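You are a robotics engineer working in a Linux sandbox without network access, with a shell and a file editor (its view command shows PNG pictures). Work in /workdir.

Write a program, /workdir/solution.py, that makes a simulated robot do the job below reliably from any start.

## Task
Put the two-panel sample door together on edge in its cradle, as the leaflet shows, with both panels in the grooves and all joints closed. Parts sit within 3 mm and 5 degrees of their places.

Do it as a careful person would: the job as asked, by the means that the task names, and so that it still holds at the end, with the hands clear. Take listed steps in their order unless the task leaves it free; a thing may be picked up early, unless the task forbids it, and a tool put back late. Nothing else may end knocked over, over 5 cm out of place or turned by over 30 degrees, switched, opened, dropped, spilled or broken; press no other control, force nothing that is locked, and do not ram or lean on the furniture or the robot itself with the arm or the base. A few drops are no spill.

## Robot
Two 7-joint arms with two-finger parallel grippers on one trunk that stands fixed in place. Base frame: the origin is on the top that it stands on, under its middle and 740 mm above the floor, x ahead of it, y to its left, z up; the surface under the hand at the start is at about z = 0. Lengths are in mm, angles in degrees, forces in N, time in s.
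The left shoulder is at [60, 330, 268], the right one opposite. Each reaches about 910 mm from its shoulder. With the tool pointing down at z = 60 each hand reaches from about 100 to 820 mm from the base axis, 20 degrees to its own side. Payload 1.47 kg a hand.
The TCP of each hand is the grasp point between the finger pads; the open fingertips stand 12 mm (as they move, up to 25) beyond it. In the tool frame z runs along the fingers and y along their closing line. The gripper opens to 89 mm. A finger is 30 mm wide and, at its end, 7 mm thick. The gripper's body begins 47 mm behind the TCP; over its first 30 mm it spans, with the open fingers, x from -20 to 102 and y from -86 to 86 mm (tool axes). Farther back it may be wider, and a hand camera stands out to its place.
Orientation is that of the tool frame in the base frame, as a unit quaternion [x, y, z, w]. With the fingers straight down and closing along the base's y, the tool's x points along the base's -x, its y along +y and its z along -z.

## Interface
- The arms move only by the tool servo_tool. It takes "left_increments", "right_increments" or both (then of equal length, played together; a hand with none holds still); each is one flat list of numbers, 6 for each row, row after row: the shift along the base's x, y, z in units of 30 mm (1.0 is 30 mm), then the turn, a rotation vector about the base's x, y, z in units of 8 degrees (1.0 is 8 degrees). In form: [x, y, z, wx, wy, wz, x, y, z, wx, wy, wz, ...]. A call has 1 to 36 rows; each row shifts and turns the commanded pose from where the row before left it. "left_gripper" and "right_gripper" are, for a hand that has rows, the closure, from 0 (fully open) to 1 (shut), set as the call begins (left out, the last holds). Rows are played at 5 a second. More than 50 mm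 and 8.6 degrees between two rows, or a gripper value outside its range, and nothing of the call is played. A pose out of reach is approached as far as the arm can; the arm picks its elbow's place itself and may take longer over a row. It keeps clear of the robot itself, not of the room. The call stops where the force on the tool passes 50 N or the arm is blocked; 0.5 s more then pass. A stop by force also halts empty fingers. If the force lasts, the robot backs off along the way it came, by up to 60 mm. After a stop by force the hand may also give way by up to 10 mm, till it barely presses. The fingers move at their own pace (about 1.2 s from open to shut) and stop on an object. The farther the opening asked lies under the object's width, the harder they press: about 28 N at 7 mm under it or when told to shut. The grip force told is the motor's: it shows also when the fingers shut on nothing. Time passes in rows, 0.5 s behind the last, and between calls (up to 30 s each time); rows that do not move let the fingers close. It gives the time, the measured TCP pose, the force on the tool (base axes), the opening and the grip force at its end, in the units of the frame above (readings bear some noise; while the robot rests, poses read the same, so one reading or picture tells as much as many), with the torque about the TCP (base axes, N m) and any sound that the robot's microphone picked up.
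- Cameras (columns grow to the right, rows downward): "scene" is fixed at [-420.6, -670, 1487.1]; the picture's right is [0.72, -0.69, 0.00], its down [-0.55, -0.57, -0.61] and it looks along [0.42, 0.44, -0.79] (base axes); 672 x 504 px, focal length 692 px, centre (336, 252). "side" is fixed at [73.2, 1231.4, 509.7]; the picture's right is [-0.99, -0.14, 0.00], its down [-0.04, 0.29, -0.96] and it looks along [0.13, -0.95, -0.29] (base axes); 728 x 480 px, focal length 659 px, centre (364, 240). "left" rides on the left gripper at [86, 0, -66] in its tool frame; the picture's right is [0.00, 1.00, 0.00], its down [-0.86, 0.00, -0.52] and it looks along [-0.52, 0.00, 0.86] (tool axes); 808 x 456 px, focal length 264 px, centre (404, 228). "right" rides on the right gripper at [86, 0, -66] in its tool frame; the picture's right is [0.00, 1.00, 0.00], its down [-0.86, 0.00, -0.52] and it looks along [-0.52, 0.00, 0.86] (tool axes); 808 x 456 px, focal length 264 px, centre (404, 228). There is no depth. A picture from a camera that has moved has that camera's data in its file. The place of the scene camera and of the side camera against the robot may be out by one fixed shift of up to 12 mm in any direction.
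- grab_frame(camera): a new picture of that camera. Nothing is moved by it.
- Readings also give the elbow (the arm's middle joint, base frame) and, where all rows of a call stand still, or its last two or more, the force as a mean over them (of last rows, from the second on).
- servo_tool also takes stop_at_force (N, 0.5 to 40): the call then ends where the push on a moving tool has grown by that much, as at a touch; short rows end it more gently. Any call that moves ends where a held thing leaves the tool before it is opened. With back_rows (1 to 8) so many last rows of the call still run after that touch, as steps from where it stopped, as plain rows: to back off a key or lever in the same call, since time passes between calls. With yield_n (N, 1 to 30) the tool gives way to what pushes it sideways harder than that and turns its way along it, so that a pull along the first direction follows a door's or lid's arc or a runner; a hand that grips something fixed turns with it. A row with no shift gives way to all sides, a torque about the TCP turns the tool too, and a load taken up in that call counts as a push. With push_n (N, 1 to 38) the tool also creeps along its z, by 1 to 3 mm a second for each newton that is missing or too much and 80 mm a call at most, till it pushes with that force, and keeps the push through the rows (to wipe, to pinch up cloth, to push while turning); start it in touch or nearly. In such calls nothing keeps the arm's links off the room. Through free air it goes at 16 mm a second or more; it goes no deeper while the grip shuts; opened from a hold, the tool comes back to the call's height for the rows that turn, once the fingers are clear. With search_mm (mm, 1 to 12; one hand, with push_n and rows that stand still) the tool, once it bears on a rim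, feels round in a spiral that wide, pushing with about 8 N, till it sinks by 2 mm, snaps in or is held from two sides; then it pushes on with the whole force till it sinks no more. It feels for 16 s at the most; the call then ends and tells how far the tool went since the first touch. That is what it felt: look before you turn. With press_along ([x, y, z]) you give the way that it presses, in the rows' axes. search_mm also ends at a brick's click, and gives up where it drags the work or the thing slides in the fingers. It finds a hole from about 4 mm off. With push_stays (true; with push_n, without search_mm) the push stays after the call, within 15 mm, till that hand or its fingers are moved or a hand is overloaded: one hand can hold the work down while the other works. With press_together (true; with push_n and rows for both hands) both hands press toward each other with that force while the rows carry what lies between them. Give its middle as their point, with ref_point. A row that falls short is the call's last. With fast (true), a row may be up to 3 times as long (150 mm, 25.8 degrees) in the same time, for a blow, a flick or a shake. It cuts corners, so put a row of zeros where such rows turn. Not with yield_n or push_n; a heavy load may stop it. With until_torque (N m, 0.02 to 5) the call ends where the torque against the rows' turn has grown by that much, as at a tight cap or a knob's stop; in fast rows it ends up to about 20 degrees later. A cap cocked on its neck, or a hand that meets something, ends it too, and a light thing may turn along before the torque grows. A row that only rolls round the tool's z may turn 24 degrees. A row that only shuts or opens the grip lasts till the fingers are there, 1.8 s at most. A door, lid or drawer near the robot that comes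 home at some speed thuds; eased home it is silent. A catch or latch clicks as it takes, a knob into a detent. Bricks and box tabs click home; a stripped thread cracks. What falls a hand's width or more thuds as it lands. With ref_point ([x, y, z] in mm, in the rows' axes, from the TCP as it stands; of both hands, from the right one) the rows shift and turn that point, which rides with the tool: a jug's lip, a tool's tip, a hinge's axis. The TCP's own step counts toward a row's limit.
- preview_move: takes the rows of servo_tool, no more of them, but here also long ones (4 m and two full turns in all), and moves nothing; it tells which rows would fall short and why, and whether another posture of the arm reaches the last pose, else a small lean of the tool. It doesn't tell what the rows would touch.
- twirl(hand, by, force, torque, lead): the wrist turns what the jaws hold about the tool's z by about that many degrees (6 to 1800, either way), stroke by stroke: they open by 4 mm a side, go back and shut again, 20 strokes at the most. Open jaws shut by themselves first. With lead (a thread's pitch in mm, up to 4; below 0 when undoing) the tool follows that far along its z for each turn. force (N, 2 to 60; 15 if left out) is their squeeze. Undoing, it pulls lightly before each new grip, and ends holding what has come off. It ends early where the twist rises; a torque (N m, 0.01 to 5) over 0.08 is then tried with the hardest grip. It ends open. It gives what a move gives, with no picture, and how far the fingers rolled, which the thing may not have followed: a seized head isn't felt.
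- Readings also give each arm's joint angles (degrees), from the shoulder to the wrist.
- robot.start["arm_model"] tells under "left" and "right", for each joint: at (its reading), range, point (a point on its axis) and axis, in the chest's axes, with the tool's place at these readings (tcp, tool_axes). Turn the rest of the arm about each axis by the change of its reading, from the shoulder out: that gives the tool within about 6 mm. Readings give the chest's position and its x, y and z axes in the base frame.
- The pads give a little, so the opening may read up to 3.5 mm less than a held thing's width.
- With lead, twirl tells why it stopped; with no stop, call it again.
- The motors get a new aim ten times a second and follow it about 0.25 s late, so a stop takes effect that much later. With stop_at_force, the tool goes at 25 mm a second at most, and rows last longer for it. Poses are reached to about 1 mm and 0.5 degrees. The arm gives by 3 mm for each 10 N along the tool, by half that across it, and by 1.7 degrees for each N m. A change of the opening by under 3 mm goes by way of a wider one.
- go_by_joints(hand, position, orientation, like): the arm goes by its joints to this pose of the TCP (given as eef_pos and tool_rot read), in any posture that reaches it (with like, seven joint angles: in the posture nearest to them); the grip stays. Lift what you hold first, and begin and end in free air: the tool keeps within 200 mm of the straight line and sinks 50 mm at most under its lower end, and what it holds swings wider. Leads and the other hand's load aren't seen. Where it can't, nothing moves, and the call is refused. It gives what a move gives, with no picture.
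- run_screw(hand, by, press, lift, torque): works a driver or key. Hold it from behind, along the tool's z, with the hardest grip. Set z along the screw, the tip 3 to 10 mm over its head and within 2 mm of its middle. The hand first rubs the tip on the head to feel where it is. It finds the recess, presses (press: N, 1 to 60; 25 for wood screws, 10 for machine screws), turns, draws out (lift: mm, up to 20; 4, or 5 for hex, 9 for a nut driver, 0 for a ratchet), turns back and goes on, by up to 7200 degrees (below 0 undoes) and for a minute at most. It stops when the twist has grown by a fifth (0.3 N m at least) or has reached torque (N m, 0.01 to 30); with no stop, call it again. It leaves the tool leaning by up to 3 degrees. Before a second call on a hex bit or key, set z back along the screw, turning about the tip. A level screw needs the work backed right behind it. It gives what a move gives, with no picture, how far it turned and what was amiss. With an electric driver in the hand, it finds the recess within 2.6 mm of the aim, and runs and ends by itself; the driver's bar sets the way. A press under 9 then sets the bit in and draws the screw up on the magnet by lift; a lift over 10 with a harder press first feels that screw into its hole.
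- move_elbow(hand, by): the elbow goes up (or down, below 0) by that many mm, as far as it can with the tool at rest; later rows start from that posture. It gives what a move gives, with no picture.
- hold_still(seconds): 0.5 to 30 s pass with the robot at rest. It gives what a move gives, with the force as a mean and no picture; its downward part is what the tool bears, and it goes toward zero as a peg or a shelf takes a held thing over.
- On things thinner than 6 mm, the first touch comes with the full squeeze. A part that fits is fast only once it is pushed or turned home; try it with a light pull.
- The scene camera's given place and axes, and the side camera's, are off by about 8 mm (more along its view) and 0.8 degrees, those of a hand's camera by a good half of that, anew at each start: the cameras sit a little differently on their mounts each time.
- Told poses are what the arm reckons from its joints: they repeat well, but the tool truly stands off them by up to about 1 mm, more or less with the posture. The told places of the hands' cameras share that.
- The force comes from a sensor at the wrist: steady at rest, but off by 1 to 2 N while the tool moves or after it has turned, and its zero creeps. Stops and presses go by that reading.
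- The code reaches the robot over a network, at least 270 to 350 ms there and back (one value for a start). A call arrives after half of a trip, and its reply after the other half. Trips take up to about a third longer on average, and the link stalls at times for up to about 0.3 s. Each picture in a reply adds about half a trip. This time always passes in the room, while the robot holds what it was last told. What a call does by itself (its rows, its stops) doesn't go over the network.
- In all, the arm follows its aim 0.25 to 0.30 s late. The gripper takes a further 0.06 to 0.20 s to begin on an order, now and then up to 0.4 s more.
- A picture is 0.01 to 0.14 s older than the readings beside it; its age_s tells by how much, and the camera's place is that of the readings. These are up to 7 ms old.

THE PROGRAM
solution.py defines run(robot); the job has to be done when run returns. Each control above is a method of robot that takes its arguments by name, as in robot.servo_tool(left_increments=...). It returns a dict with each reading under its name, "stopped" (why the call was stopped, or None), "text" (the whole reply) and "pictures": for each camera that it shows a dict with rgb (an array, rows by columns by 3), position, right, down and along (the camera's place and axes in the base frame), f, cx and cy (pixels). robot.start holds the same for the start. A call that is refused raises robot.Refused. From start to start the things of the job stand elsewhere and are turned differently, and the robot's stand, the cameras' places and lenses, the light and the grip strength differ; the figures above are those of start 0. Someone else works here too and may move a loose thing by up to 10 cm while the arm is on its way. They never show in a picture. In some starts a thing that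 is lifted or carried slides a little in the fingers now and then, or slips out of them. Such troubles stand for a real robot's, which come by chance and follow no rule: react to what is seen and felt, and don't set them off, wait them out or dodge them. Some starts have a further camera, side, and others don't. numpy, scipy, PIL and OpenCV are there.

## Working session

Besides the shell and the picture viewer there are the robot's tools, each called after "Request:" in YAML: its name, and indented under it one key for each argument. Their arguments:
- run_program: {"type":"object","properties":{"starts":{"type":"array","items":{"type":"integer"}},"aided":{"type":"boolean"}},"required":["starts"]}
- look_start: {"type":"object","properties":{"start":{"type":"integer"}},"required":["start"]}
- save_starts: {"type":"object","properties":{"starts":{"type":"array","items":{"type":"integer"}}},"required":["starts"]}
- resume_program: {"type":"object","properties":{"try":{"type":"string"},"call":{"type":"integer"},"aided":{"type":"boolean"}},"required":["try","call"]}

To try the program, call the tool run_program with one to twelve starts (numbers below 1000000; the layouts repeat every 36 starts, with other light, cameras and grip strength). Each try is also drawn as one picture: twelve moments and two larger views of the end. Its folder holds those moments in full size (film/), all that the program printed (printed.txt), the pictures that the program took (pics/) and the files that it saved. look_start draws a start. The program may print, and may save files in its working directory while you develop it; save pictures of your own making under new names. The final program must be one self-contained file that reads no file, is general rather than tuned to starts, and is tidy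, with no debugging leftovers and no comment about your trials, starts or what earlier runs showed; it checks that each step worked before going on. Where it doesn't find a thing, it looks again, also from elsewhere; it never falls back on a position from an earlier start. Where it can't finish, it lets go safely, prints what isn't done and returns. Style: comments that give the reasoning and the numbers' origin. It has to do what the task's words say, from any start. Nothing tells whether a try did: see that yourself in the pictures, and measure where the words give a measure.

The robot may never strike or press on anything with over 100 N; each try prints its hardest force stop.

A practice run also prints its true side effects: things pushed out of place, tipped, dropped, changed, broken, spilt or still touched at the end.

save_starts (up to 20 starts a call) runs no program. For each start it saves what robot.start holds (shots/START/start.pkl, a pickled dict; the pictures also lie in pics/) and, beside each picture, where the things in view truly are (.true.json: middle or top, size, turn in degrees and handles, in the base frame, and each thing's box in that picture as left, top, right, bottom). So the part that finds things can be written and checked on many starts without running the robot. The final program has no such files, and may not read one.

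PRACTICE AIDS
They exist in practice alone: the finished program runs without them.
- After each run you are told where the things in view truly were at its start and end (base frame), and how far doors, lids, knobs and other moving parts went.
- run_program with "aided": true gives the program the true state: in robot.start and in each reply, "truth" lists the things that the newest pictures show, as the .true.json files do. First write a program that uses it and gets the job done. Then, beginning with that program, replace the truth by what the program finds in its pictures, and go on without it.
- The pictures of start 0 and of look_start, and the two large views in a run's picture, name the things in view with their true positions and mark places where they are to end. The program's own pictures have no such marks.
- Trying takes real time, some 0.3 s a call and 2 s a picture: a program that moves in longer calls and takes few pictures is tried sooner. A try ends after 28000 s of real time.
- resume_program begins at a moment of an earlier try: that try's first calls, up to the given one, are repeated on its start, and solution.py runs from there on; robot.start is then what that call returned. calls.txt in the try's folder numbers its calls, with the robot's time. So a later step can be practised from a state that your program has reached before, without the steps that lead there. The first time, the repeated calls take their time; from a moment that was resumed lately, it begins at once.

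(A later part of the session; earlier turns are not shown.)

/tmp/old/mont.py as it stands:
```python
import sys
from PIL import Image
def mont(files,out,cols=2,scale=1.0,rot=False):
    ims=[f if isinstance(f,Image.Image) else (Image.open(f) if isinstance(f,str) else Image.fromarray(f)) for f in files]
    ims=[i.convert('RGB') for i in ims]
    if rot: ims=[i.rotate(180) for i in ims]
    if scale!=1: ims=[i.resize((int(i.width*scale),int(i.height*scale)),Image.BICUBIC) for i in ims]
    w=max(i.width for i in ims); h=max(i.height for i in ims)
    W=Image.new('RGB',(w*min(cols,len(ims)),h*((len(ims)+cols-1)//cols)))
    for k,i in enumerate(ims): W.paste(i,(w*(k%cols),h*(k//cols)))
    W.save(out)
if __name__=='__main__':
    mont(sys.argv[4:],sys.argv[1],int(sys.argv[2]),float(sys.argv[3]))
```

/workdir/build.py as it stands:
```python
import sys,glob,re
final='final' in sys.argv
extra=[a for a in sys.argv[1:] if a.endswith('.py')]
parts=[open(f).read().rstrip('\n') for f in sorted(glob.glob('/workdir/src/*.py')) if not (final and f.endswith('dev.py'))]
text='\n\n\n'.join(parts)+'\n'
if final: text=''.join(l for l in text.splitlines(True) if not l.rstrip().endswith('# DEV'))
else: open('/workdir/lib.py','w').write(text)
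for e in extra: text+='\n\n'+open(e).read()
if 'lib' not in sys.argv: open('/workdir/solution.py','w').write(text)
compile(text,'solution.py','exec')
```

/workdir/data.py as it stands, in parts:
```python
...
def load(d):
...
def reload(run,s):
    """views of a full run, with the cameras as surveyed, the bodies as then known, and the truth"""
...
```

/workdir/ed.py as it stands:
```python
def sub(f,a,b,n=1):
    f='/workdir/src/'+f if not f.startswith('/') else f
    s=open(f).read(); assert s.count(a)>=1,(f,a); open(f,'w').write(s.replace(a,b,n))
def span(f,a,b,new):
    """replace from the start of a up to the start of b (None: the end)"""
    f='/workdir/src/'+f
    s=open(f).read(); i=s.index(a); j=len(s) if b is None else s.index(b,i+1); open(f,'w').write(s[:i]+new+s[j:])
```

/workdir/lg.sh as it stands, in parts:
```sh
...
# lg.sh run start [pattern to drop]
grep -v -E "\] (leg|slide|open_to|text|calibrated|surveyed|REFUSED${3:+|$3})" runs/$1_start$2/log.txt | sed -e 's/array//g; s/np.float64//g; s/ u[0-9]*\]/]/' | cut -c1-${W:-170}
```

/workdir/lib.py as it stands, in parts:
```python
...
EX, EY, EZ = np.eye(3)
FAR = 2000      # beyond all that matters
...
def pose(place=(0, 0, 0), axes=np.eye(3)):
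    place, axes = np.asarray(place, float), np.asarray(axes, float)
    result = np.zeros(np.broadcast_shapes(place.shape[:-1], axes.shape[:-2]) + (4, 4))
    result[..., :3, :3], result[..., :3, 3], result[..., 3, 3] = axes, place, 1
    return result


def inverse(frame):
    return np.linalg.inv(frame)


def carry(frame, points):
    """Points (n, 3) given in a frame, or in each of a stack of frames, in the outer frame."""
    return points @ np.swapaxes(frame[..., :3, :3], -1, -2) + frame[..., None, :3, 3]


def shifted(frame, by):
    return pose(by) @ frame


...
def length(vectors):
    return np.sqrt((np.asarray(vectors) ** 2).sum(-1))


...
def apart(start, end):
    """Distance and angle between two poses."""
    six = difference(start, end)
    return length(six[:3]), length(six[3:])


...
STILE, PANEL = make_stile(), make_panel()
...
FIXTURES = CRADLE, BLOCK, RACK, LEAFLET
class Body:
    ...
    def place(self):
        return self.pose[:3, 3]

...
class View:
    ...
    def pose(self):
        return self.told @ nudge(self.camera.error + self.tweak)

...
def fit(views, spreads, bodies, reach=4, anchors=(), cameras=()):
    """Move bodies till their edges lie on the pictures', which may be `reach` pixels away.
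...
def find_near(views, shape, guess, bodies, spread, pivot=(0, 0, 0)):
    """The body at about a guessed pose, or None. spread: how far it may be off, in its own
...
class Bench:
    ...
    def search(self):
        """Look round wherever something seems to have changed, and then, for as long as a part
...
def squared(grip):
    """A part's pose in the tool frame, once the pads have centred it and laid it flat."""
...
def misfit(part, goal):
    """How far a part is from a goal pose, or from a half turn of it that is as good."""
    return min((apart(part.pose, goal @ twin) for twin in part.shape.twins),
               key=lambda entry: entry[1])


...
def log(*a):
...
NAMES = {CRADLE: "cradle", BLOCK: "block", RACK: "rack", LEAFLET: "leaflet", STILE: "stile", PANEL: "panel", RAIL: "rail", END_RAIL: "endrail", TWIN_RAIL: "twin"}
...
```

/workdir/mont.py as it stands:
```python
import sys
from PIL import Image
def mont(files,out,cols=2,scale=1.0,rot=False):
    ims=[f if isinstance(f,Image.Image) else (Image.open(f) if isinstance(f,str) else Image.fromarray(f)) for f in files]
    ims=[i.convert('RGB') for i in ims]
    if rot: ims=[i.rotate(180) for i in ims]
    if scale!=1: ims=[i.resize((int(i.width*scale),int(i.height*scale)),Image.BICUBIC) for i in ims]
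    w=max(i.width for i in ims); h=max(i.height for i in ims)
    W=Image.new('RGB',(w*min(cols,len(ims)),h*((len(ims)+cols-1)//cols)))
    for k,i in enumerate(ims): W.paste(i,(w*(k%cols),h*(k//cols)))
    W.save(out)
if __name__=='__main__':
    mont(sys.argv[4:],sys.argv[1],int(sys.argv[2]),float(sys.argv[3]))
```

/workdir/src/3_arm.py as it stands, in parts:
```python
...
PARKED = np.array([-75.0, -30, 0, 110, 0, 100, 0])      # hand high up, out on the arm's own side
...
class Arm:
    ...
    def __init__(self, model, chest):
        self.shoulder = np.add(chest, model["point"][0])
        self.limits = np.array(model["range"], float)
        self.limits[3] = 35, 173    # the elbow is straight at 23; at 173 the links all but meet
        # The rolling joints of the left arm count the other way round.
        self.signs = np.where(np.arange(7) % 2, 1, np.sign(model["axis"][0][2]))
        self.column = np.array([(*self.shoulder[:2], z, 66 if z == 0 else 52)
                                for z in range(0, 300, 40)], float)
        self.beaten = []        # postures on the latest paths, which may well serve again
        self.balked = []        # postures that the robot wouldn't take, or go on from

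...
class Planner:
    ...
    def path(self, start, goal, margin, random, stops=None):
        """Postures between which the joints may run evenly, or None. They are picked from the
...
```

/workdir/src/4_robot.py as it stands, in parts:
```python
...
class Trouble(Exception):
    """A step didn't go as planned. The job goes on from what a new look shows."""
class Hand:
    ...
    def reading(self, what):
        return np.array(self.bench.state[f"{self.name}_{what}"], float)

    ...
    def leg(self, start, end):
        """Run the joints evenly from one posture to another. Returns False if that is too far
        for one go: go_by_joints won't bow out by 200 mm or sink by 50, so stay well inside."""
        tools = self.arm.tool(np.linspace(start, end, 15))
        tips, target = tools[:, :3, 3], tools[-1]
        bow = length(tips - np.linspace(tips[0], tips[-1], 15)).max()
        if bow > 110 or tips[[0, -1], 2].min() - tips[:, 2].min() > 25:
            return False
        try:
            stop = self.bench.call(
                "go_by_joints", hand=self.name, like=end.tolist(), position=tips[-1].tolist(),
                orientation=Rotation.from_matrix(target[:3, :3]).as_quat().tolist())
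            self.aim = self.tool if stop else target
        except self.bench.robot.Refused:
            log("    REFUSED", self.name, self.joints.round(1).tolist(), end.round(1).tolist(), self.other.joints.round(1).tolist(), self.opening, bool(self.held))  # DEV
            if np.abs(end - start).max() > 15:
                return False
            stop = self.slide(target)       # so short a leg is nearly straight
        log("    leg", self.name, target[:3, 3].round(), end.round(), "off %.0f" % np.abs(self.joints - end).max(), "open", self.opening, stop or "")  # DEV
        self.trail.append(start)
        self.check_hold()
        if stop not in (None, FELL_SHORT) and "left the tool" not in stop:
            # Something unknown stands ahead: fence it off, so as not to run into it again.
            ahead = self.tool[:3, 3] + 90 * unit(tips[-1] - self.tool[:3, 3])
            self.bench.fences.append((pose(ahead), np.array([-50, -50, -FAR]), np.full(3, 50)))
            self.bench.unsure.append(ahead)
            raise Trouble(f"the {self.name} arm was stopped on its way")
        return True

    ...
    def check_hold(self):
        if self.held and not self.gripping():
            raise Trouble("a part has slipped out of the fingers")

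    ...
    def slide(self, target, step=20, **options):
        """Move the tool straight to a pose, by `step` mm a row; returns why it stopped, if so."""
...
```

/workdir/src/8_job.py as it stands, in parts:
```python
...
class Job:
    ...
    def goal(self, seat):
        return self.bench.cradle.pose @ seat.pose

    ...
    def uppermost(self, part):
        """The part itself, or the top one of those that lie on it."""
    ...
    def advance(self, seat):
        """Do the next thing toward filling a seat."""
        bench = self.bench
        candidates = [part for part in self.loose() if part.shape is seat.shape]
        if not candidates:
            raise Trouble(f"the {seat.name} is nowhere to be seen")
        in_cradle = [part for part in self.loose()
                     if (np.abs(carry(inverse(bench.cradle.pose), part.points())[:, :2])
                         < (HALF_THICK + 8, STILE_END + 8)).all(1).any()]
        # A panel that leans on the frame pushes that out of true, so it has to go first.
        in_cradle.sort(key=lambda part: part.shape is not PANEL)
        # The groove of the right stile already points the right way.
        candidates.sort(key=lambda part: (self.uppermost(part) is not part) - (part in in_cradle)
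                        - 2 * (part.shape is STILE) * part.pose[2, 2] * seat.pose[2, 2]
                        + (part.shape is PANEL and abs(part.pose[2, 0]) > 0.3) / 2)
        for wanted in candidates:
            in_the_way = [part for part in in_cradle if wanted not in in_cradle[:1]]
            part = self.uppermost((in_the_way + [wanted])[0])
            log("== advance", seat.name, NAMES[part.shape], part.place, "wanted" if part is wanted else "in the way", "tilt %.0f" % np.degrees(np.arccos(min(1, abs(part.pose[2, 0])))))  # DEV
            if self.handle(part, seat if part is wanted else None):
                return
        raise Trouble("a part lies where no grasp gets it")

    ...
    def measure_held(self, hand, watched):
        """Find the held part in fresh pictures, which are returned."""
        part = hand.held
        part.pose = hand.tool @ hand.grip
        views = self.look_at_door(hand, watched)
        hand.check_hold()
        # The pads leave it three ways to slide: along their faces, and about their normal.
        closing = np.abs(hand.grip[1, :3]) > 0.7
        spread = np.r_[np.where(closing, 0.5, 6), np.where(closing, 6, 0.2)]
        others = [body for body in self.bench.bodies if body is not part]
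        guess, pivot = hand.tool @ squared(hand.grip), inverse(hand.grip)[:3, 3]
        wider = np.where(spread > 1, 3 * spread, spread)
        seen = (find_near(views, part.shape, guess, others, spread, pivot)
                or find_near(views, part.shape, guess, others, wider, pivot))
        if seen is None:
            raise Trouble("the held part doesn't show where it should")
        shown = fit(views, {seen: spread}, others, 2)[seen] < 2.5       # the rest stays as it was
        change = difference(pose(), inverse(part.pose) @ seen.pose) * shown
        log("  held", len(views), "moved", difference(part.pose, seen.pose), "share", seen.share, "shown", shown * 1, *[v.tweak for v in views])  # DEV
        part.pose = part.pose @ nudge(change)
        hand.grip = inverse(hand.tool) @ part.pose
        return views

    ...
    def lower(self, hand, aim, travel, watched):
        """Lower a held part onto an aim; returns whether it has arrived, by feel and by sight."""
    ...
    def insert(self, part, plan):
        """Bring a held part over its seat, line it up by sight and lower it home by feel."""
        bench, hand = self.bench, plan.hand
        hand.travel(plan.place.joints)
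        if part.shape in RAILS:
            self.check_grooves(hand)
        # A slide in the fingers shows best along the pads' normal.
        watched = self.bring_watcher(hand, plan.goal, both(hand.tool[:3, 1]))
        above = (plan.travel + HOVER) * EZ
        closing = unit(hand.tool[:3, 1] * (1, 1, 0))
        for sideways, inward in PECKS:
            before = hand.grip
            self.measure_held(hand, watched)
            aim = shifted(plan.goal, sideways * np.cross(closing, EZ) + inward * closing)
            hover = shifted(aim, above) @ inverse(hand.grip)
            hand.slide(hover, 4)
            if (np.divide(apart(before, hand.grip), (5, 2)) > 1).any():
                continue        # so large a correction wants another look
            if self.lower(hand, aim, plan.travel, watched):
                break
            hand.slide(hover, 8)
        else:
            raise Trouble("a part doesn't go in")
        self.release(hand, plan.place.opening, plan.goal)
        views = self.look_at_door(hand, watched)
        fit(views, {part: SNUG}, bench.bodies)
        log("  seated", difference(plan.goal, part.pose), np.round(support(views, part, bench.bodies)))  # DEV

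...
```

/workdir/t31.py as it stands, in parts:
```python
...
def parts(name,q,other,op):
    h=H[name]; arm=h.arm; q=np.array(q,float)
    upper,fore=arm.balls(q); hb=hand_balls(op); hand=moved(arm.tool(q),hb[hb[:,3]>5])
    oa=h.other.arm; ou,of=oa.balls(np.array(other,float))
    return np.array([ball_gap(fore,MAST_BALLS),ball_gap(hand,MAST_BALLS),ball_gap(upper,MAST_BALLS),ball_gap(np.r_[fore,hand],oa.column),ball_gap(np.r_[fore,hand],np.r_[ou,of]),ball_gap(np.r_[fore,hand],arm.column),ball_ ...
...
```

View /workdir/v/a.png

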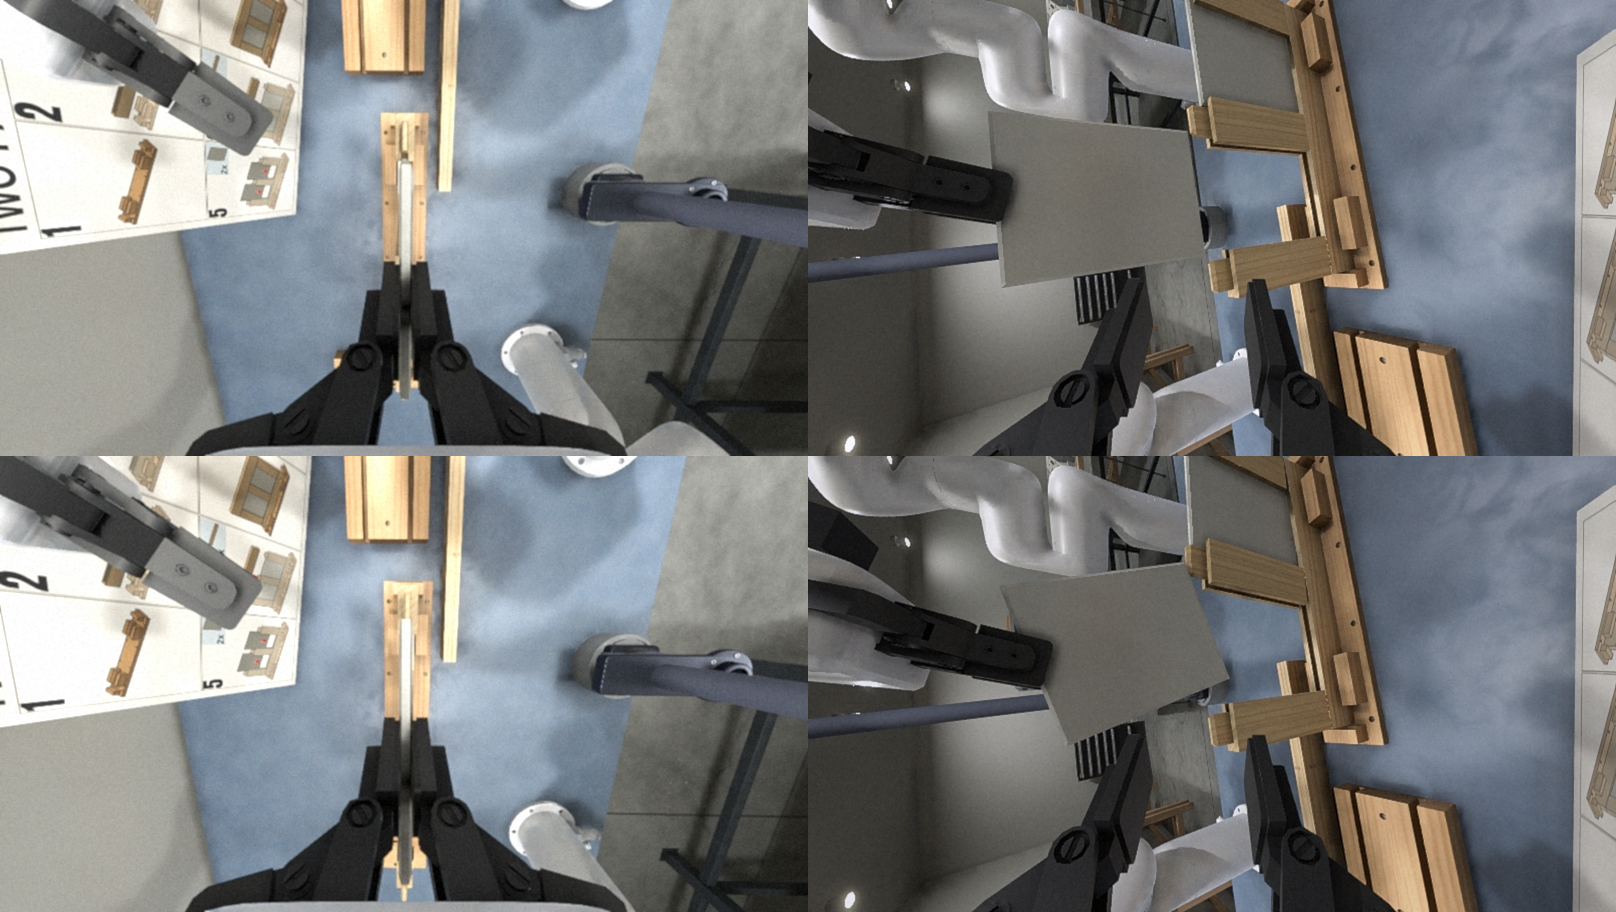

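```bash
cd /workdir && awk -F'[c ]' '$2>=250 && $2<=350' runs/044_start175/log.txt | grep -v -E "\] (text|doubt|searched|grooves)" | sed -e 's/array//g; s/np.float64//g; s/ u[0-9]*\]/]/; s/stopped in row.*/STOP/; s/\([0-9]\)\.[0-9]*/\1/g' | cut -c1-150 | awk 'NR<22 || NR>70' | head -70; grep -h "] held" runs/03[6-9]*/log.txt runs/04*/log.txt | sed 's/.*held \([12]\).*share \([0-9.]*\).*/\1 \2/' | python3 -c "
import sys,numpy as np
a=np.loadtxt(sys.stdin)
for k in (1,2): print(k,(a[:,0]==k).sum(),np.percentile(a[a[:,0]==k,1],[0,1,2,5,10,25,50,75]) if (a[:,0]==k).any() else '')"
```

```text
[c250 p62 t518] leg right [574 -63 113] [ 56 22 -32 118 50 30 144] off 0 open 69
[c252 p63 t519] recheck rail 2 [587 -30 9] (([ 0, -0, -0, 0, -0, 0]), (0))
[c252 p63 t519] == advance right end rail endrail [153 199 9] wanted tilt 0
[c253 p63 t523] leg right [189 167 108] [ 83 12 -13 129 52 33 140] off 2 open 69
[c256 p64 t532] leg right [203 200 107] [ 54 36 16 90 12 72 -48] off 1 open 69
[c258 p65 t533] recheck endrail 2 [153 199 9] (([-0, -0, -0 , -0, -0, -0]), (0))
[c258 p65 t533] pick right cost 8 tcp [20 0 66] z [-0 0 -0 ] width 45 to [ 325 -277 122] 69 69
[c259 p65 t535] open_to 69 -> 69 grip 0 F [0 0 0]
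[c260 p65 t538] leg right [240 39 130] [ 84 -4 -16 140 -15 43 -61] off 11 open 69
[c260 p65 t538] REFUSED right [73, -4, -5, 139, -14, 43, -62] [97, 20, -0, 115, -39, 51, -62] [-72, -29, -1, 109, -0, 100, 1] 69 False
[c261 p65 t540] leg right [182 120 120] [ 91 8 -8 127 -28 48 -62] off 4 open 69
[c261 p65 t540] REFUSED right [87, 8, -4, 127, -28, 47, -61] [97, 20, -0, 115, -39, 51, -62] [-72, -29, -1, 109, -0, 100, 1] 69 False
[c262 p65 t542] slide right [-94 71 -21 -4 -9 22] left [-4 3 -1 -0 -0 0] F [ 0 1 -0] open 69 an arm can't reach that far
[c262 p65 t542] leg right [ 87 191 99] [ 97 21 -0 115 -40 52 -62] off 2 open 69 an arm can't reach that far
[c262 p65 t542] REFUSED right [95, 20, 1, 115, -39, 51, -62] [97, 20, -0, 115, -39, 51, -62] [-72, -29, -1, 109, -0, 100, 1] 69 False
[c263 p65 t544] slide right [-4 3 -1 -0 -0 0] left [-5 3 -1 -0 -0 1 ] F [ 0 1 -1 ] open 69 an arm can't reach that far
[c263 p65 t544] leg right [ 87 191 99] [ 97 21 -0 115 -40 52 -62] off 2 open 69 an arm can't reach that far
[c263 p65 t544] REFUSED right [95, 20, 1, 116, -39, 51, -62] [97, 20, -0, 115, -39, 51, -62] [-72, -29, -1, 109, -0, 100, 1] 69 False
[c264 p65 t545] slide right [-5 3 -1 -0 -0 1 ] left [-5 4 -1 -0 -0 1 ] F [ 0 1 -1 ] open 69 an arm can't reach that far
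[c264 p65 t545] leg right [ 87 191 99] [ 97 21 -0 115 -40 52 -62] off 2 open 69 an arm can't reach that far
[c264 p65 t545] REFUSED right [95, 20, 1, 116, -39, 51, -62] [97, 20, -0, 115, -39, 51, -62] [-72, -29, -1, 109, -0, 100, 1] 69 False
[c306 p72 t627] recheck endrail 2 [153 199 8] (([ 0 , 0, 0, 0 , 0 , -0]), (0))
[c306 p72 t627] pick right cost 7 tcp [18 0 16] z [-0 0 -0] width 45 to [ 325 -277 122] 69 69
[c307 p72 t631] leg left [474 390 110] [ -2 1 -25 147 -103 -14 -82] off 7 open 88
[c308 p72 t633] leg left [373 637 206] [-17 -20 -22 149 -61 32 -76] off 0 open 88
[c309 p72 t635] leg left [137 619 437] [-75 -30 0 110 0 100 0] off 3 open 88
[c310 p72 t636] open_to 69 -> 69 grip 0 F [-0 -0 0]
[c311 p72 t639] leg right [ 466 -443 355] [ -3 -16 2 117 -27 78 51] off 0 open 69
[c312 p72 t642] leg right [342 102 258] [ 65 -1 6 123 -54 55 100] off 8 open 69
[c313 p72 t643] leg right [192 166 134] [ 75 16 16 122 -62 58 127] off 1 open 69
[c314 p72 t645] leg right [137 198 98] [ 77 27 23 113 -65 65 133] off 0 open 69
[c317 p73 t650] slide right [ -0 0 -70 0 0 0 ] left [ 0 0 -32 -0 -0 0 ] F [-0 -0 0] open 69 an arm can't reach that far
[c317 p73 t650] TROUBLE the fingers were stopped on their way down
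[c318 p73 t654] slide right [ 0 -0 70 0 0 0 ] left [-0 -0 2 0 0 0 ] F [0 0 0 ] open 69 an arm can't reach that far
[c319 p73 t656] leg right [192 166 134] [ 75 16 16 122 -62 58 127] off 0 open 69
[c320 p73 t659] leg right [342 102 258] [ 65 -1 6 123 -54 55 100] off 4 open 69
[c321 p73 t664] leg right [166 60 307] [ 64 -28 5 136 16 56 -89] off 0 open 69
[c322 p73 t666] leg right [104 77 304] [ 67 -30 10 139 22 51 -116] off 0 open 69
[c325 p74 t674] leg right [168 75 303] [ 72 -30 3 141 0 44 76] off 1 open 69
[c328 p75 t679] leg right [274 188 298] [ 43 16 15 91 26 76 -32] off 0 open 69
[c331 p76 t685] leg right [ 496 -337 380] [-16 -7 7 100 13 88 -16] off 3 open 69
[c332 p76 t688] leg right [ 137 -619 437] [-75 -30 0 110 0 100 0] off 3 open 69
[c333 p76 t692] leg left [191 341 289] [-34 -42 4 143 13 114 144] off 0 open 88
[c336 p77 t701] leg left [ 25 200 348] [ 85 -58 16 137 1 112 -141] off 2 open 88
[c337 p77 t703] leg left [ 25 200 308] [ 86 -61 18 144 3 107 -140] off 2 open 88
[c339 p78 t704] == advance right end rail endrail [153 200 9] wanted tilt 0
[c340 p78 t708] leg left [207 156 93] [ -3 3 53 142 -1 76 -88] off 1 open 88
[c343 p79 t712] leg left [355 149 165] [ 2 -8 39 134 -13 69 -92] off 1 open 88
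[c344 p79 t715] leg left [560 213 164] [ 3 1 7 139 -75 9 -82] off 17 open 88
[c345 p79 t717] leg left [317 272 107] [ 4 9 -26 143 -138 -51 -73] off 2 open 88
[c346 p79 t718] leg left [212 245 90] [ 16 22 -30 145 -145 -61 -88] off 1 open 88
[c348 p80 t720] recheck endrail 2 [153 200 9] (([ 0, -0, 0, -0, -0, -0]), (0))
[c348 p80 t720] pick right cost 10 tcp [17 0 -9] z [-0 0 0] width 45 to [ 325 -277 122] 69 69
[c349 p80 t723] leg left [507 417 116] [ -8 8 -22 136 -109 -21 -66] off 2 open 88
[c350 p80 t726] leg left [461 740 296] [-30 -4 -14 128 -72 19 -44] off 1 open 88
1 12 [0.8    0.8    0.8    0.8    0.801  0.8325 0.84   0.865 ]
2 877 [0.54   0.62   0.6452 0.69   0.73   0.79   0.85   0.89  ]
```

```bash
cd /workdir && cat > t35.py <<'EOF'
from data import *
from multiprocessing import Pool
def one(a):
    run,s=a; out=[]
    cams,V=reload(run,s); rng=np.random.default_rng(s)
    for l in open(f'runs/{run}_start{s}/log.txt'):
        m=re.match(r'\[c\d+ p(\d+).*\] held 2',l)
        if not m or (s==180 and int(m[1])>100): continue
        p=int(m[1]); views=V[p-1:p+1]; st=views[0].state; n=views[0].hand
        tool=pose(st[n+'_eef_pos'],Rotation.from_quat(st[n+'_tool_rot']).as_matrix())
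        bodies=views[0].bodies; part=min([b for b in bodies if b.shape not in FIXTURES],key=lambda b:length(carry(b.pose,b.shape.probes)-tool[:3,3]).min())
        others=[b for b in bodies if b is not part]
        fit(views,{},bodies,anchors=[bodies[0]])
        def meas(grip):
            closing=np.abs(grip[1,:3])>.7
            spread=np.r_[np.where(closing,.5,6),np.where(closing,6,.2)]
            guess,pivot=tool@squared(grip),inverse(grip)[:3,3]
            return [find_near(views,part.shape,guess,others,np.where(spread>1,k*spread,spread),pivot) for k in (1,3)]
        grip=inverse(tool)@part.pose
        r=meas(grip); ref=max([x for x in r if x],key=lambda b:b.share)
        def d(r): return [(round(misfit(x,ref.pose)[0],1),round(x.share,2)) if x else (99,0) for x in r]
        out.append((NAMES[part.shape],0,*d(r)[0],*d(r)[1],s,p))
        for by in (rng.uniform(10,25),rng.uniform(25,45)):
            r=meas(inverse(tool)@shifted(ref.pose,by*EZ))
            out.append((NAMES[part.shape],round(by),*d(r)[0],*d(r)[1],s,p))
    return out
if __name__=='__main__':
    with Pool(2) as p: R=sum(p.map(one,[('044',s) for s in (180,181,182,183,184,185,162,171,174,175)]+[('040',s) for s in range(156,168)]),[])
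    pickle.dump(R,open('meas/held.pkl','wb'))
    for name in ('stile','twin','endrail','panel'):
        for lo,hi in ((0,0),(10,25),(26,45)):
            a=np.array([r[2:6] for r in R if r[0]==name and lo<=r[1]<=hi],float)
            old=np.where(a[:,1]>0,a[:,0],a[:,2]); new=np.where(a[:,1]>=a[:,3],a[:,0],a[:,2])
            print(name,lo,hi,len(a),'old wrong',((old>3)&(old<99)).sum(),'none',(old==99).sum(),'| new wrong',((new>3)&(new<99)).sum(),'shares of wrong',np.sort(a[(new>3)&(new<99)][:,[1,3]].max(1)),'max old wrong',a[(old>3)&(old<99),1].max(initial=0))
    print([r for r in R if r[1]==0 and max(r[2],r[4])>1.5])
EOF
time timeout 575 python3 t35.py 2>&1 | sed 's/np.float64//g'
```

```text
stile 0 0 48 old wrong 0 none 0 | new wrong 0 shares of wrong [] max old wrong 0.0
stile 10 25 49 old wrong 9 none 0 | new wrong 3 shares of wrong [0.82 0.82 0.91] max old wrong 0.87
stile 26 45 47 old wrong 28 none 0 | new wrong 17 shares of wrong [0.74 0.78 0.78 0.79 0.83 0.83 0.84 0.84 0.85 0.85 0.86 0.86 0.87 0.87 0.88 0.89 0.89] max old wrong 0.8
twin 0 0 38 old wrong 0 none 0 | new wrong 0 shares of wrong [] max old wrong 0.0
twin 10 25 38 old wrong 2 none 0 | new wrong 0 shares of wrong [] max old wrong 0.72
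twin 26 45 38 old wrong 32 none 0 | new wrong 2 shares of wrong [0.73 0.8 ] max old wrong 0.81
endrail 0 0 64 old wrong 0 none 0 | new wrong 0 shares of wrong [] max old wrong 0.0
endrail 10 25 66 old wrong 11 none 0 | new wrong 1 shares of wrong [0.72] max old wrong 0.74
endrail 26 45 62 old wrong 28 none 3 | new wrong 3 shares of wrong [0.59 0.6  0.73] max old wrong 0.7
panel 0 0 99 old wrong 2 none 0 | new wrong 0 shares of wrong [] max old wrong 0.61
panel 10 25 99 old wrong 14 none 0 | new wrong 1 shares of wrong [0.81] max old wrong 0.72
panel 26 45 99 old wrong 67 none 2 | new wrong 2 shares of wrong [0.62 0.67] max old wrong 0.75
[('stile', 0, (0.0), (0.83), (8.1), (0.8), 180, 29), ('panel', 0, (0.0), (0.59), (9.8), (0.54), 180, 96), ('panel', 0, 99, 0, (0.0), (0.77), 180, 98), ('stile', 0, (0.0), (0.85), (2.1), (0.85), 157, 100), ('stile', 0, (0.0), (0.89), (16.2), (0.85), 165, 44), ('panel', 0, (18.2), (0.61), (0.0), (0.87), 166, 81), ('panel', 0, (28.5), (0.56), (0.0), (0.77), 167, 84)]
real	2m46.723s
user	5m6.198s
sys	0m2.557s
```

```bash
cd /workdir && grep "] held" runs/01[5-9]*/log.txt runs/0[234]*/log.txt | python3 -c "
import sys,re,numpy as np
for l in sys.stdin:
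    m=re.search(r'runs/(\S+)/log.txt:\[c(\d+).*moved \[(.*?)\] share ([\d.]+)',l)
    if not m: continue
    v=np.array(m[3].split(),float)
    if np.linalg.norm(v[:3])>7 or np.linalg.norm(v[3:])>6: print(m[1].replace('start',''),m[2],v.round().astype(int).tolist(),m[4],end=' | ')
" | cut -c1-5000
```

```text
015_42 406 [0, 0, -7, 5, 1, 0] 0.93 | 015_57 251 [0, -4, -13, 0, 0, 0] 0.88 | 016_67 251 [-8, 0, -1, 0, 9, 0] 0.83 | 016_67 337 [0, 1, -8, 3, 0, 0] 0.84 | 017_37 339 [-1, 3, -20, 0, 0, 0] 0.62 | 017_37 344 [0, 0, -10, 0, 0, 0] 0.85 | 017_45 413 [-1, 0, -13, 0, -1, 0] 0.84 | 017_45 525 [0, 0, -7, 0, 0, 0] 0.86 | 017_51 367 [0, 0, -7, 0, 0, 0] 0.84 | 017_58 352 [0, 0, -10, 4, 0, 0] 0.86 | 017_62 250 [-6, 0, -6, 0, 5, 0] 0.78 | 026_12 725 [16, -1, 4, 0, -23, 0] 0.93 | 026_35 112 [-1, 2, -7, 0, 1, 0] 0.86 | 032_20 632 [0, -4, -11, -7, 0, 0] 0.67 | 032_32 399 [0, -5, -10, -11, 0, 0] 0.91 | 035_32 581 [0, -1, -10, -4, 0, 0] 0.78 | 035_32 660 [0, 13, -26, 15, 0, 0] 0.83 | 035_32 921 [0, 5, -5, 0, 0, 0] 0.95 | 035_32 1293 [0, 8, 2, -1, 0, 0] 0.85 | 035_32 1298 [0, 7, 0, 0, 0, 0] 0.87 | 035_32 1303 [0, 8, 0, 0, 0, 0] 0.96 | 036_111 347 [-14, -1, -1, 0, 0, 0] 0.88 | 036_123 112 [0, -1, -7, 0, 0, 0] 0.92 | 036_129 332 [-1, 6, -15, 0, 0, -1] 0.69 | 036_129 337 [1, -1, -11, 0, 0, 0] 0.88 | 036_132 404 [-1, 2, -8, 4, 0, -1] 0.80 | 037_118 402 [0, 11, -6, 0, -1, 0] 0.81 | 037_118 407 [0, -11, 0, 0, 0, 0] 0.94 | 037_127 171 [-5, 0, -8, 0, -4, 0] 0.83 | 038_110 405 [1, 7, 2, 0, 0, -1] 0.80 | 038_110 426 [1, 6, 4, 0, 0, 0] 0.84 | 038_113 193 [-6, 0, -3, 0, -3, 0] 0.89 | 038_113 356 [0, -7, -7, -5, 0, 0] 0.73 | 038_113 411 [0, -5, -22, -2, 0, 1] 0.58 | 038_113 416 [0, -2, -19, -3, 0, 0] 0.77 | 038_122 155 [-6, 0, -4, 0, -4, 0] 0.93 | 038_122 532 [0, 0, -24, 0, 0, 0] 0.83 | 038_125 309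 [0, 0, -18, 0, 0, 0] 0.77 | 038_134 287 [0, -5, -11, -4, 0, 0] 0.91 | 038_134 339 [0, -1, -8, -1, 0, 0] 0.85 | 038_137 254 [0, 0, -20, 0, 1, 0] 0.91 | 039_144 161 [1, -2, -21, -1, -1, 0] 0.62 | 039_146 605 [0, -2, -13, 0, 0, 0] 0.72 | 039_147 155 [-6, 0, -5, 0, -4, 0] 0.84 | 039_147 413 [0, -4, -38, -5, 0, 0] 0.82 | 039_147 470 [0, 0, -9, 0, 0, 0] 0.95 | 039_150 292 [0, 1, -12, 0, 0, 0] 0.88 | 039_151 149 [0, -4, -8, 0, 0, 0] 0.84 | 039_151 466 [0, 2, -7, 0, 1, 0] 0.93 | 040_165 153 [1, -6, -6, 0, 1, 0] 0.86 | 040_166 205 [0, 4, -6, 2, 0, 0] 0.80 | 040_166 322 [0, 3, -21, 3, 0, 0] 0.62 | 040_166 327 [0, 0, -18, 1, 0, 0] 0.85 | 040_167 330 [0, 2, -33, 3, 0, 0] 0.77 | 042_174 693 [-5, 0, -8, 0, -4, 1] 0.76 | 044_180 407 [1, 18, -35, 17, 0, 1] 0.77 | 
```

```bash
cd /workdir && python3 - <<'EOF'
s=open('t35.py').read()
s=s.replace("return [find_near(views,part.shape,guess,others,np.where(spread>1,k*spread,spread),pivot) for k in (1,3)]",
"""r=[find_near(views,part.shape,tool@squared(inverse(tool)@shifted(guess,-dr*EZ)),others,np.where(spread>1,k*spread,spread),pivot) for dr,k in ((0,1),(15,1),(30,1),(45,1),(15,3))]
            for x in r:
                if x: x.d=apart(guess,x.pose)[0]
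            return r""")
s=s.replace("key=lambda b:b.share)\n","key=lambda b:b.share-b.d/600)\n")
s=s.replace("def d(r): return [(round(misfit(x,ref.pose)[0],1),round(x.share,2)) if x else (99,0) for x in r]",
"def d(r): return np.array([(misfit(x,ref.pose)[0],abs(x.place[2]-ref.place[2]),x.share,x.d) if x else (99,99,0,0) for x in r])")
s=s.replace("*d(r)[0],*d(r)[1]","d(r)")
s=s[:s.index("    for name in")]
open('t36.py','w').write(s)
EOF
cat > t37.py <<'EOF'
import pickle,numpy as np
np.set_printoptions(precision=2,suppress=True,linewidth=200)
R=pickle.load(open('meas/held.pkl','rb'))
for k in (1e9,1500,600):
  print('per mm',k)
  for name in ('stile','twin','endrail','panel'):
    o=[]
    for lo,hi in ((0,0),(10,25),(26,45)):
        a=np.array([r[2] for r in R if r[0]==name and lo<=r[1]<=hi]); b=a[np.arange(len(a)),(a[...,2]-a[...,3]/k).argmax(1)]
        o.append((len(a),int((b[:,0]>3).sum()),int((b[:,1]>3).sum())))
    print('  ',name,o)
for r in R:
    a=r[2]; i=(a[:,2]-a[:,3]/600).argmax()
    if r[1]==0 and a[0,0]>1.2: print(r[0],r[3],r[4],i,a[:,[0,2]].T.round(2).tolist())
EOF
timeout 578 python3 t36.py; python3 t37.py
```

```text
per mm 1000000000.0
   stile [(48, 0, 0), (49, 0, 0), (47, 0, 0)]
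   twin [(38, 0, 0), (38, 0, 0), (38, 0, 0)]
   endrail [(64, 0, 0), (66, 0, 0), (62, 0, 0)]
   panel [(99, 0, 0), (99, 0, 0), (99, 0, 0)]
per mm 1500
   stile [(48, 0, 0), (49, 0, 0), (47, 0, 0)]
   twin [(38, 0, 0), (38, 0, 0), (38, 0, 0)]
   endrail [(64, 0, 0), (66, 0, 0), (62, 0, 0)]
   panel [(99, 0, 0), (99, 0, 0), (99, 0, 0)]
per mm 600
   stile [(48, 0, 0), (49, 0, 0), (47, 0, 0)]
   twin [(38, 0, 0), (38, 0, 0), (38, 0, 0)]
   endrail [(64, 0, 0), (66, 0, 0), (62, 0, 0)]
   panel [(99, 0, 0), (99, 0, 0), (99, 0, 0)]
panel 180 96 2 [[30.39, 18.07, 0.0, 0.85, 0.01], [0.59, 0.6, 0.81, 0.81, 0.81]]
panel 180 98 4 [[99.0, 99.0, 0.01, 3.44, 0.0], [0.0, 0.0, 0.77, 0.75, 0.77]]
panel 166 81 3 [[18.24, 0.0, 0.0, 0.0, 0.02], [0.61, 0.86, 0.87, 0.87, 0.86]]
panel 167 84 3 [[28.5, 0.02, 0.01, 0.0, 0.01], [0.56, 0.77, 0.77, 0.77, 0.77]]
```

```bash
cd /workdir && cat > /tmp/e5.py <<'EOF'
import sys; sys.path.insert(0,'/workdir')
from ed import sub
sub('8_job.py','''        # The pads leave it three ways to slide: along their faces, and about their normal.
        closing = np.abs(hand.grip[1, :3]) > 0.7
        spread = np.r_[np.where(closing, 0.5, 6), np.where(closing, 6, 0.2)]
        others = [body for body in self.bench.bodies if body is not part]
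        guess, pivot = hand.tool @ squared(hand.grip), inverse(hand.grip)[:3, 3]
        wider = np.where(spread > 1, 3 * spread, spread)
        seen = (find_near(views, part.shape, guess, others, spread, pivot)
                or find_near(views, part.shape, guess, others, wider, pivot))
        if seen is None:
            raise Trouble("the held part doesn't show where it should")
''','''        # The pads leave it three ways to slide: along their faces, and about their normal.
        closing = np.abs(hand.grip[1, :3]) > 0.7
        spread = np.r_[np.where(closing, 0.5, 6), np.where(closing, 6, 0.2)]
        wider, pivot = np.where(spread > 1, 3 * spread, spread), inverse(hand.grip)[:3, 3]
        others, found = [body for body in self.bench.bodies if body is not part], []
        # It may sag by the pads' whole length, and its upright edges fit at any height.
        for sag, leeway in ((0, spread), (15, spread), (30, spread), (45, spread), (15, wider)):
            guess = hand.tool @ squared(inverse(hand.tool) @ shifted(part.pose, -sag * EZ))
            found.append(find_near(views, part.shape, guess, others, leeway, pivot))
        if not any(found):
            raise Trouble("the held part doesn't show where it should")
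        seen = max(filter(None, found), key=lambda b: b.share - length(b.place - part.place) / 800)
''')
sub('8_job.py','''            hand.slide(hover, 4)
            if (np.divide(apart(before, hand.grip), (5, 2)) > 1).any():
                continue        # so large a correction wants another look
            if self.lower(hand, aim, plan.travel, watched):
                break
            hand.slide(hover, 8)
''','''            if hand.slide(hover, 4, stop_at_force=5):       # it has sagged since the look
                hand.slide(shifted(hand.aim, 20 * EZ), 8)
                continue
            if (np.divide(apart(before, hand.grip), (5, 2)) > 1).any():
                continue        # so large a correction wants another look
            if self.lower(hand, aim, plan.travel, watched):
                break
            hand.slide(hover, 8)
''')
sub('4_robot.py','''        else:
            self.aim = self.tool if stop else target
        self.check_hold()
        return stop
''','''        else:
            # The arm gives by about 1 mm a newton. If it is farther off, so is the robot's aim.
            give = 2.5 + 1.2 * length(self.reading("wrist_force"))
            self.aim = self.tool if stop or apart(self.tool, target)[0] > give else target
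        self.check_hold()
        return stop
''')
sub('3_arm.py','66 if z == 0 else 52','66 if z == 0 else 56')
sub('8_job.py','''        # The groove of the right stile already points the right way.
        candidates.sort(key=lambda part: (self.uppermost(part) is not part) - (part in in_cradle)
                        - 2 * (part.shape is STILE) * part.pose[2, 2] * seat.pose[2, 2]
                        + (part.shape is PANEL and abs(part.pose[2, 0]) > 0.3) / 2)
''','''        # The handier of two: a stile whose groove already points the right way, a part that
        # lies free, a panel that stands, and at last the nearer one.
        candidates.sort(key=lambda part: (self.uppermost(part) is not part) - (part in in_cradle)
                        - 2 * (part.shape is STILE) * part.pose[2, 2] * seat.pose[2, 2]
                        + (part.shape is PANEL and abs(part.pose[2, 0]) > 0.3) / 2
                        + apart(part.pose, self.goal(seat))[0] / FAR)
''')
EOF
python3 /tmp/e5.py && python3 build.py && awk 'length>100 && !/DEV/' src/[1-8]*; cat > /tmp/t.py <<'EOF'
exec(open('t31.py').read().split("print('fore-mast")[0])
print(parts('right',[97,20.5,0,115,-39.5,51.5,-62],PARKED,69).round(), parts('right',[78,32,22,112,-68,64,137],PARKED,69).round())
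EOF
python3 - < /tmp/t.py; grep -m3 -E "REFUSED" runs/044_start171/log.txt | cut -c1-200; timeout 500 python3 mock.py 31 27 30 0 9 5
```

```text
[ 15.  79. 199.   2.  22. 182. 357.  50.] [ 20.  84. 172.   4.  48. 183. 351.  51.]
[c188 p47 t392 u68] REFUSED left [121.5, -24.1, -98.8, 141.2, -86.9, 32.4, -84.8] [92.1, 8.2, -26.5, 116.5, -56.2, 54.3, 89.2] [-71.2, -30.0, -2.5, 109.9, -1.1, 100.0, 1.5] 45.20 True
[c191 p47 t401 u68] REFUSED left [99.8, 12.0, -16.4, 125.6, -71.3, 62.2, 131.1] [99.9, 23.9, -19.5, 114.2, -67.1, 58.1, 128.7] [-71.2, -30.0, -2.5, 109.9, -1.1, 100.0, 1.5] 45.20 True
[c193 p47 t405 u68] REFUSED left [105.4, 16.8, -24.4, 122.0, -67.1, 58.1, 129.1] [99.9, 23.9, -19.5, 114.2, -67.1, 58.1, 128.7] [-71.2, -30.1, -2.5, 109.9, -1.1, 100.0, 1.5] 45.20 True
31: 7/7 t809 pics107 picks8 cpu85 nopath1 nowatch0   
27: 7/7 t709 pics98 picks7 cpu62 nopath1 nowatch0   
30: 7/7 t770 pics107 picks8 cpu74 nopath4 nowatch0   
0: 7/7 t747 pics107 picks8 cpu65 nopath0 nowatch0   
9: 7/7 t896 pics120 picks9 cpu152 nopath26 nowatch0   
5: 7/7 t741 pics100 picks7 cpu86 nopath23 nowatch0   
```

```bash
cd /workdir && ls && ls keep && wc -l src/* solution.py && cat tr.sh && diff -r src keep/src_041 | head -200
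```

```text
base.py
build.py
data.py
dr.sh
drops.py
e.py
ed.py
expl.py
keep
kin.py
lg.sh
lib.py
meas
mkresume.py
mock.py
mont.py
pics
runs
shots
solution.py
src
start0
t1.py
t10.py
t11.py
t12.py
t13.py
t14.py
t15.py
t16.py
t17.py
t18.py
t19.py
t2.py
t20.py
t21.py
t22.py
t23.py
t24.py
t25.py
t26.py
t27.py
t28.py
t29.py
t3.py
t30.py
t31.py
t32.py
t33.py
t34.py
t35.py
t36.py
t37.py
t4.py
t5.py
t6.py
t7.py
t8.py
t9.py
tr.sh
v
x.py
x_inject.py
x_lay.py
x_state.py
x_survey.py
x_util.py
final_017.py
final_041.py
found
src_014
src_015
src_015pre
src_016
src_017
src_027
src_032
src_036
src_038
src_039
src_041
x_raise_ok.py
   290 src/1_geometry.py
   556 src/2_vision.py
   329 src/3_arm.py
   214 src/4_robot.py
   295 src/5_bench.py
   160 src/6_grasp.py
   262 src/7_fallen.py
   428 src/8_job.py
    53 src/9_dev.py
  2603 solution.py
  5190 total
#!/bin/sh
# troubles of each start of a run
for d in runs/$1_start*; do t=$(grep -hE 'TROUBLE|FORGET|no look' $d/log.txt | cut -d' ' -f1,5- | sed 's/TROUBLE //;s/\.[0-9]*//g' | cut -c2-46 | head -${N:-8} | tr '\n' ';'); [ -n "$t" ] && echo "${d##*start}: $t"; done
echo -n "misses: "; grep -h "] inserted" runs/$1_start*/log.txt | sed 's/.*inserted//;s/\[//;s/\]//' | awk '$3>1.3||$3<-1.3{printf "%s ",$3}'; echo
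diff -r src/3_arm.py keep/src_041/3_arm.py
105d104
<         self.limits[3] = 35, 173    # the elbow is straight at 23; at 173 the links all but meet
108c107
<         self.column = np.array([(*self.shoulder[:2], z, 66 if z == 0 else 56)
---
>         self.column = np.array([(*self.shoulder[:2], z, 66 if z == 0 else 52)
111d109
<         self.balked = []        # postures that the robot wouldn't take, or go on from
147,148c145,147
<         """Degrees to the nearest end of a joint's range."""
<         return np.minimum(joints - self.limits[:, 0], self.limits[:, 1] - joints).min(-1)
---
>         """Degrees to the nearest end of a joint's range; the elbow is straight at 23."""
>         slack = np.minimum(joints - self.limits[:, 0], self.limits[:, 1] - joints).min(-1)
>         return np.minimum(slack, joints[..., 3] - 35)
177,178c176,177
<         """How awkward postures are: near a joint's end, a singularity or one that the robot has
<         balked at, with the elbow low, the forearm twisted or the arm turned backward."""
---
>         """How awkward postures are: near a joint's end or a singularity, with the elbow low,
>         the forearm twisted or the arm turned backward."""
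184,185c183
<                 + np.maximum(0, np.abs(joints[..., 0] + joints[..., 2]) - 105) / 25
<                 + sum(np.maximum(0, 60 - np.abs(joints - bad).max(-1)) / 15 for bad in self.balked))
---
>                 + np.maximum(0, np.abs(joints[..., 0] + joints[..., 2]) - 105) / 25)
diff -r src/4_robot.py keep/src_041/4_robot.py
6d5
< FELL_SHORT = "an arm can't reach that far"
93d91
<             self.arm.balked.append(goal)
117c115
<         if stop not in (None, FELL_SHORT) and "left the tool" not in stop:
---
>         if stop and "left the tool" not in stop:
146,148d143
<             if f"{self.name} hand out of reach" in self.bench.state["text"]:    # told as no stop
<                 stop = FELL_SHORT
<                 self.arm.balked.append(self.joints)
156,158c151
<             # The arm gives by about 1 mm a newton. If it is farther off, so is the robot's aim.
<             give = 2.5 + 1.2 * length(self.reading("wrist_force"))
<             self.aim = self.tool if stop or apart(self.tool, target)[0] > give else target
---
>             self.aim = self.tool if stop else target
diff -r src/8_job.py keep/src_041/8_job.py
78,79c78
<         # The handier of two: a stile whose groove already points the right way, a part that
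<         # lies free, a panel that stands, and at last the nearer one.
---
>         # The groove of the right stile already points the right way.
82,83c81
<                         + (part.shape is PANEL and abs(part.pose[2, 0]) > 0.3) / 2
<                         + apart(part.pose, self.goal(seat))[0] / FAR)
---
>                         + (part.shape is PANEL and abs(part.pose[2, 0]) > 0.3) / 2)
215c213
<             raise Trouble("the fingers were stopped on their way down")
---
>             raise Trouble("the fingers met something on their way down")
251,257c249,254
<         wider, pivot = np.where(spread > 1, 3 * spread, spread), inverse(hand.grip)[:3, 3]
<         others, found = [body for body in self.bench.bodies if body is not part], []
<         # It may sag by the pads' whole length, and its upright edges fit at any height.
<         for sag, leeway in ((0, spread), (15, spread), (30, spread), (45, spread), (15, wider)):
<             guess = hand.tool @ squared(inverse(hand.tool) @ shifted(part.pose, -sag * EZ))
<             found.append(find_near(views, part.shape, guess, others, leeway, pivot))
<         if not any(found):
---
>         others = [body for body in self.bench.bodies if body is not part]
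>         guess, pivot = hand.tool @ squared(hand.grip), inverse(hand.grip)[:3, 3]
>         wider = np.where(spread > 1, 3 * spread, spread)
>         seen = (find_near(views, part.shape, guess, others, spread, pivot)
>                 or find_near(views, part.shape, guess, others, wider, pivot))
>         if seen is None:
259d255
<         seen = max(filter(None, found), key=lambda b: b.share - length(b.place - part.place) / 800)
333,335c329
<             if hand.slide(hover, 4, stop_at_force=5):       # it has sagged since the look
<                 hand.slide(shifted(hand.aim, 20 * EZ), 8)
<                 continue
---
>             hand.slide(hover, 4)
356,359c350,351
<         stop = (hand.slide(shifted(home, 25 * EZ), 5, stop_at_force=5)
<                 or hand.slide(shifted(home, -16 * EZ), 2.5, stop_at_force=5))
<         if stop == FELL_SHORT:
<             raise Trouble(stop)
---
>         if not hand.slide(shifted(home, 25 * EZ), 5, stop_at_force=5):
>             hand.slide(shifted(home, -16 * EZ), 2.5, stop_at_force=5)
```

```bash
cd /workdir && python3 build.py && cp -r src keep/src_045 && wc -l solution.py
```

```text
2603 solution.py
```

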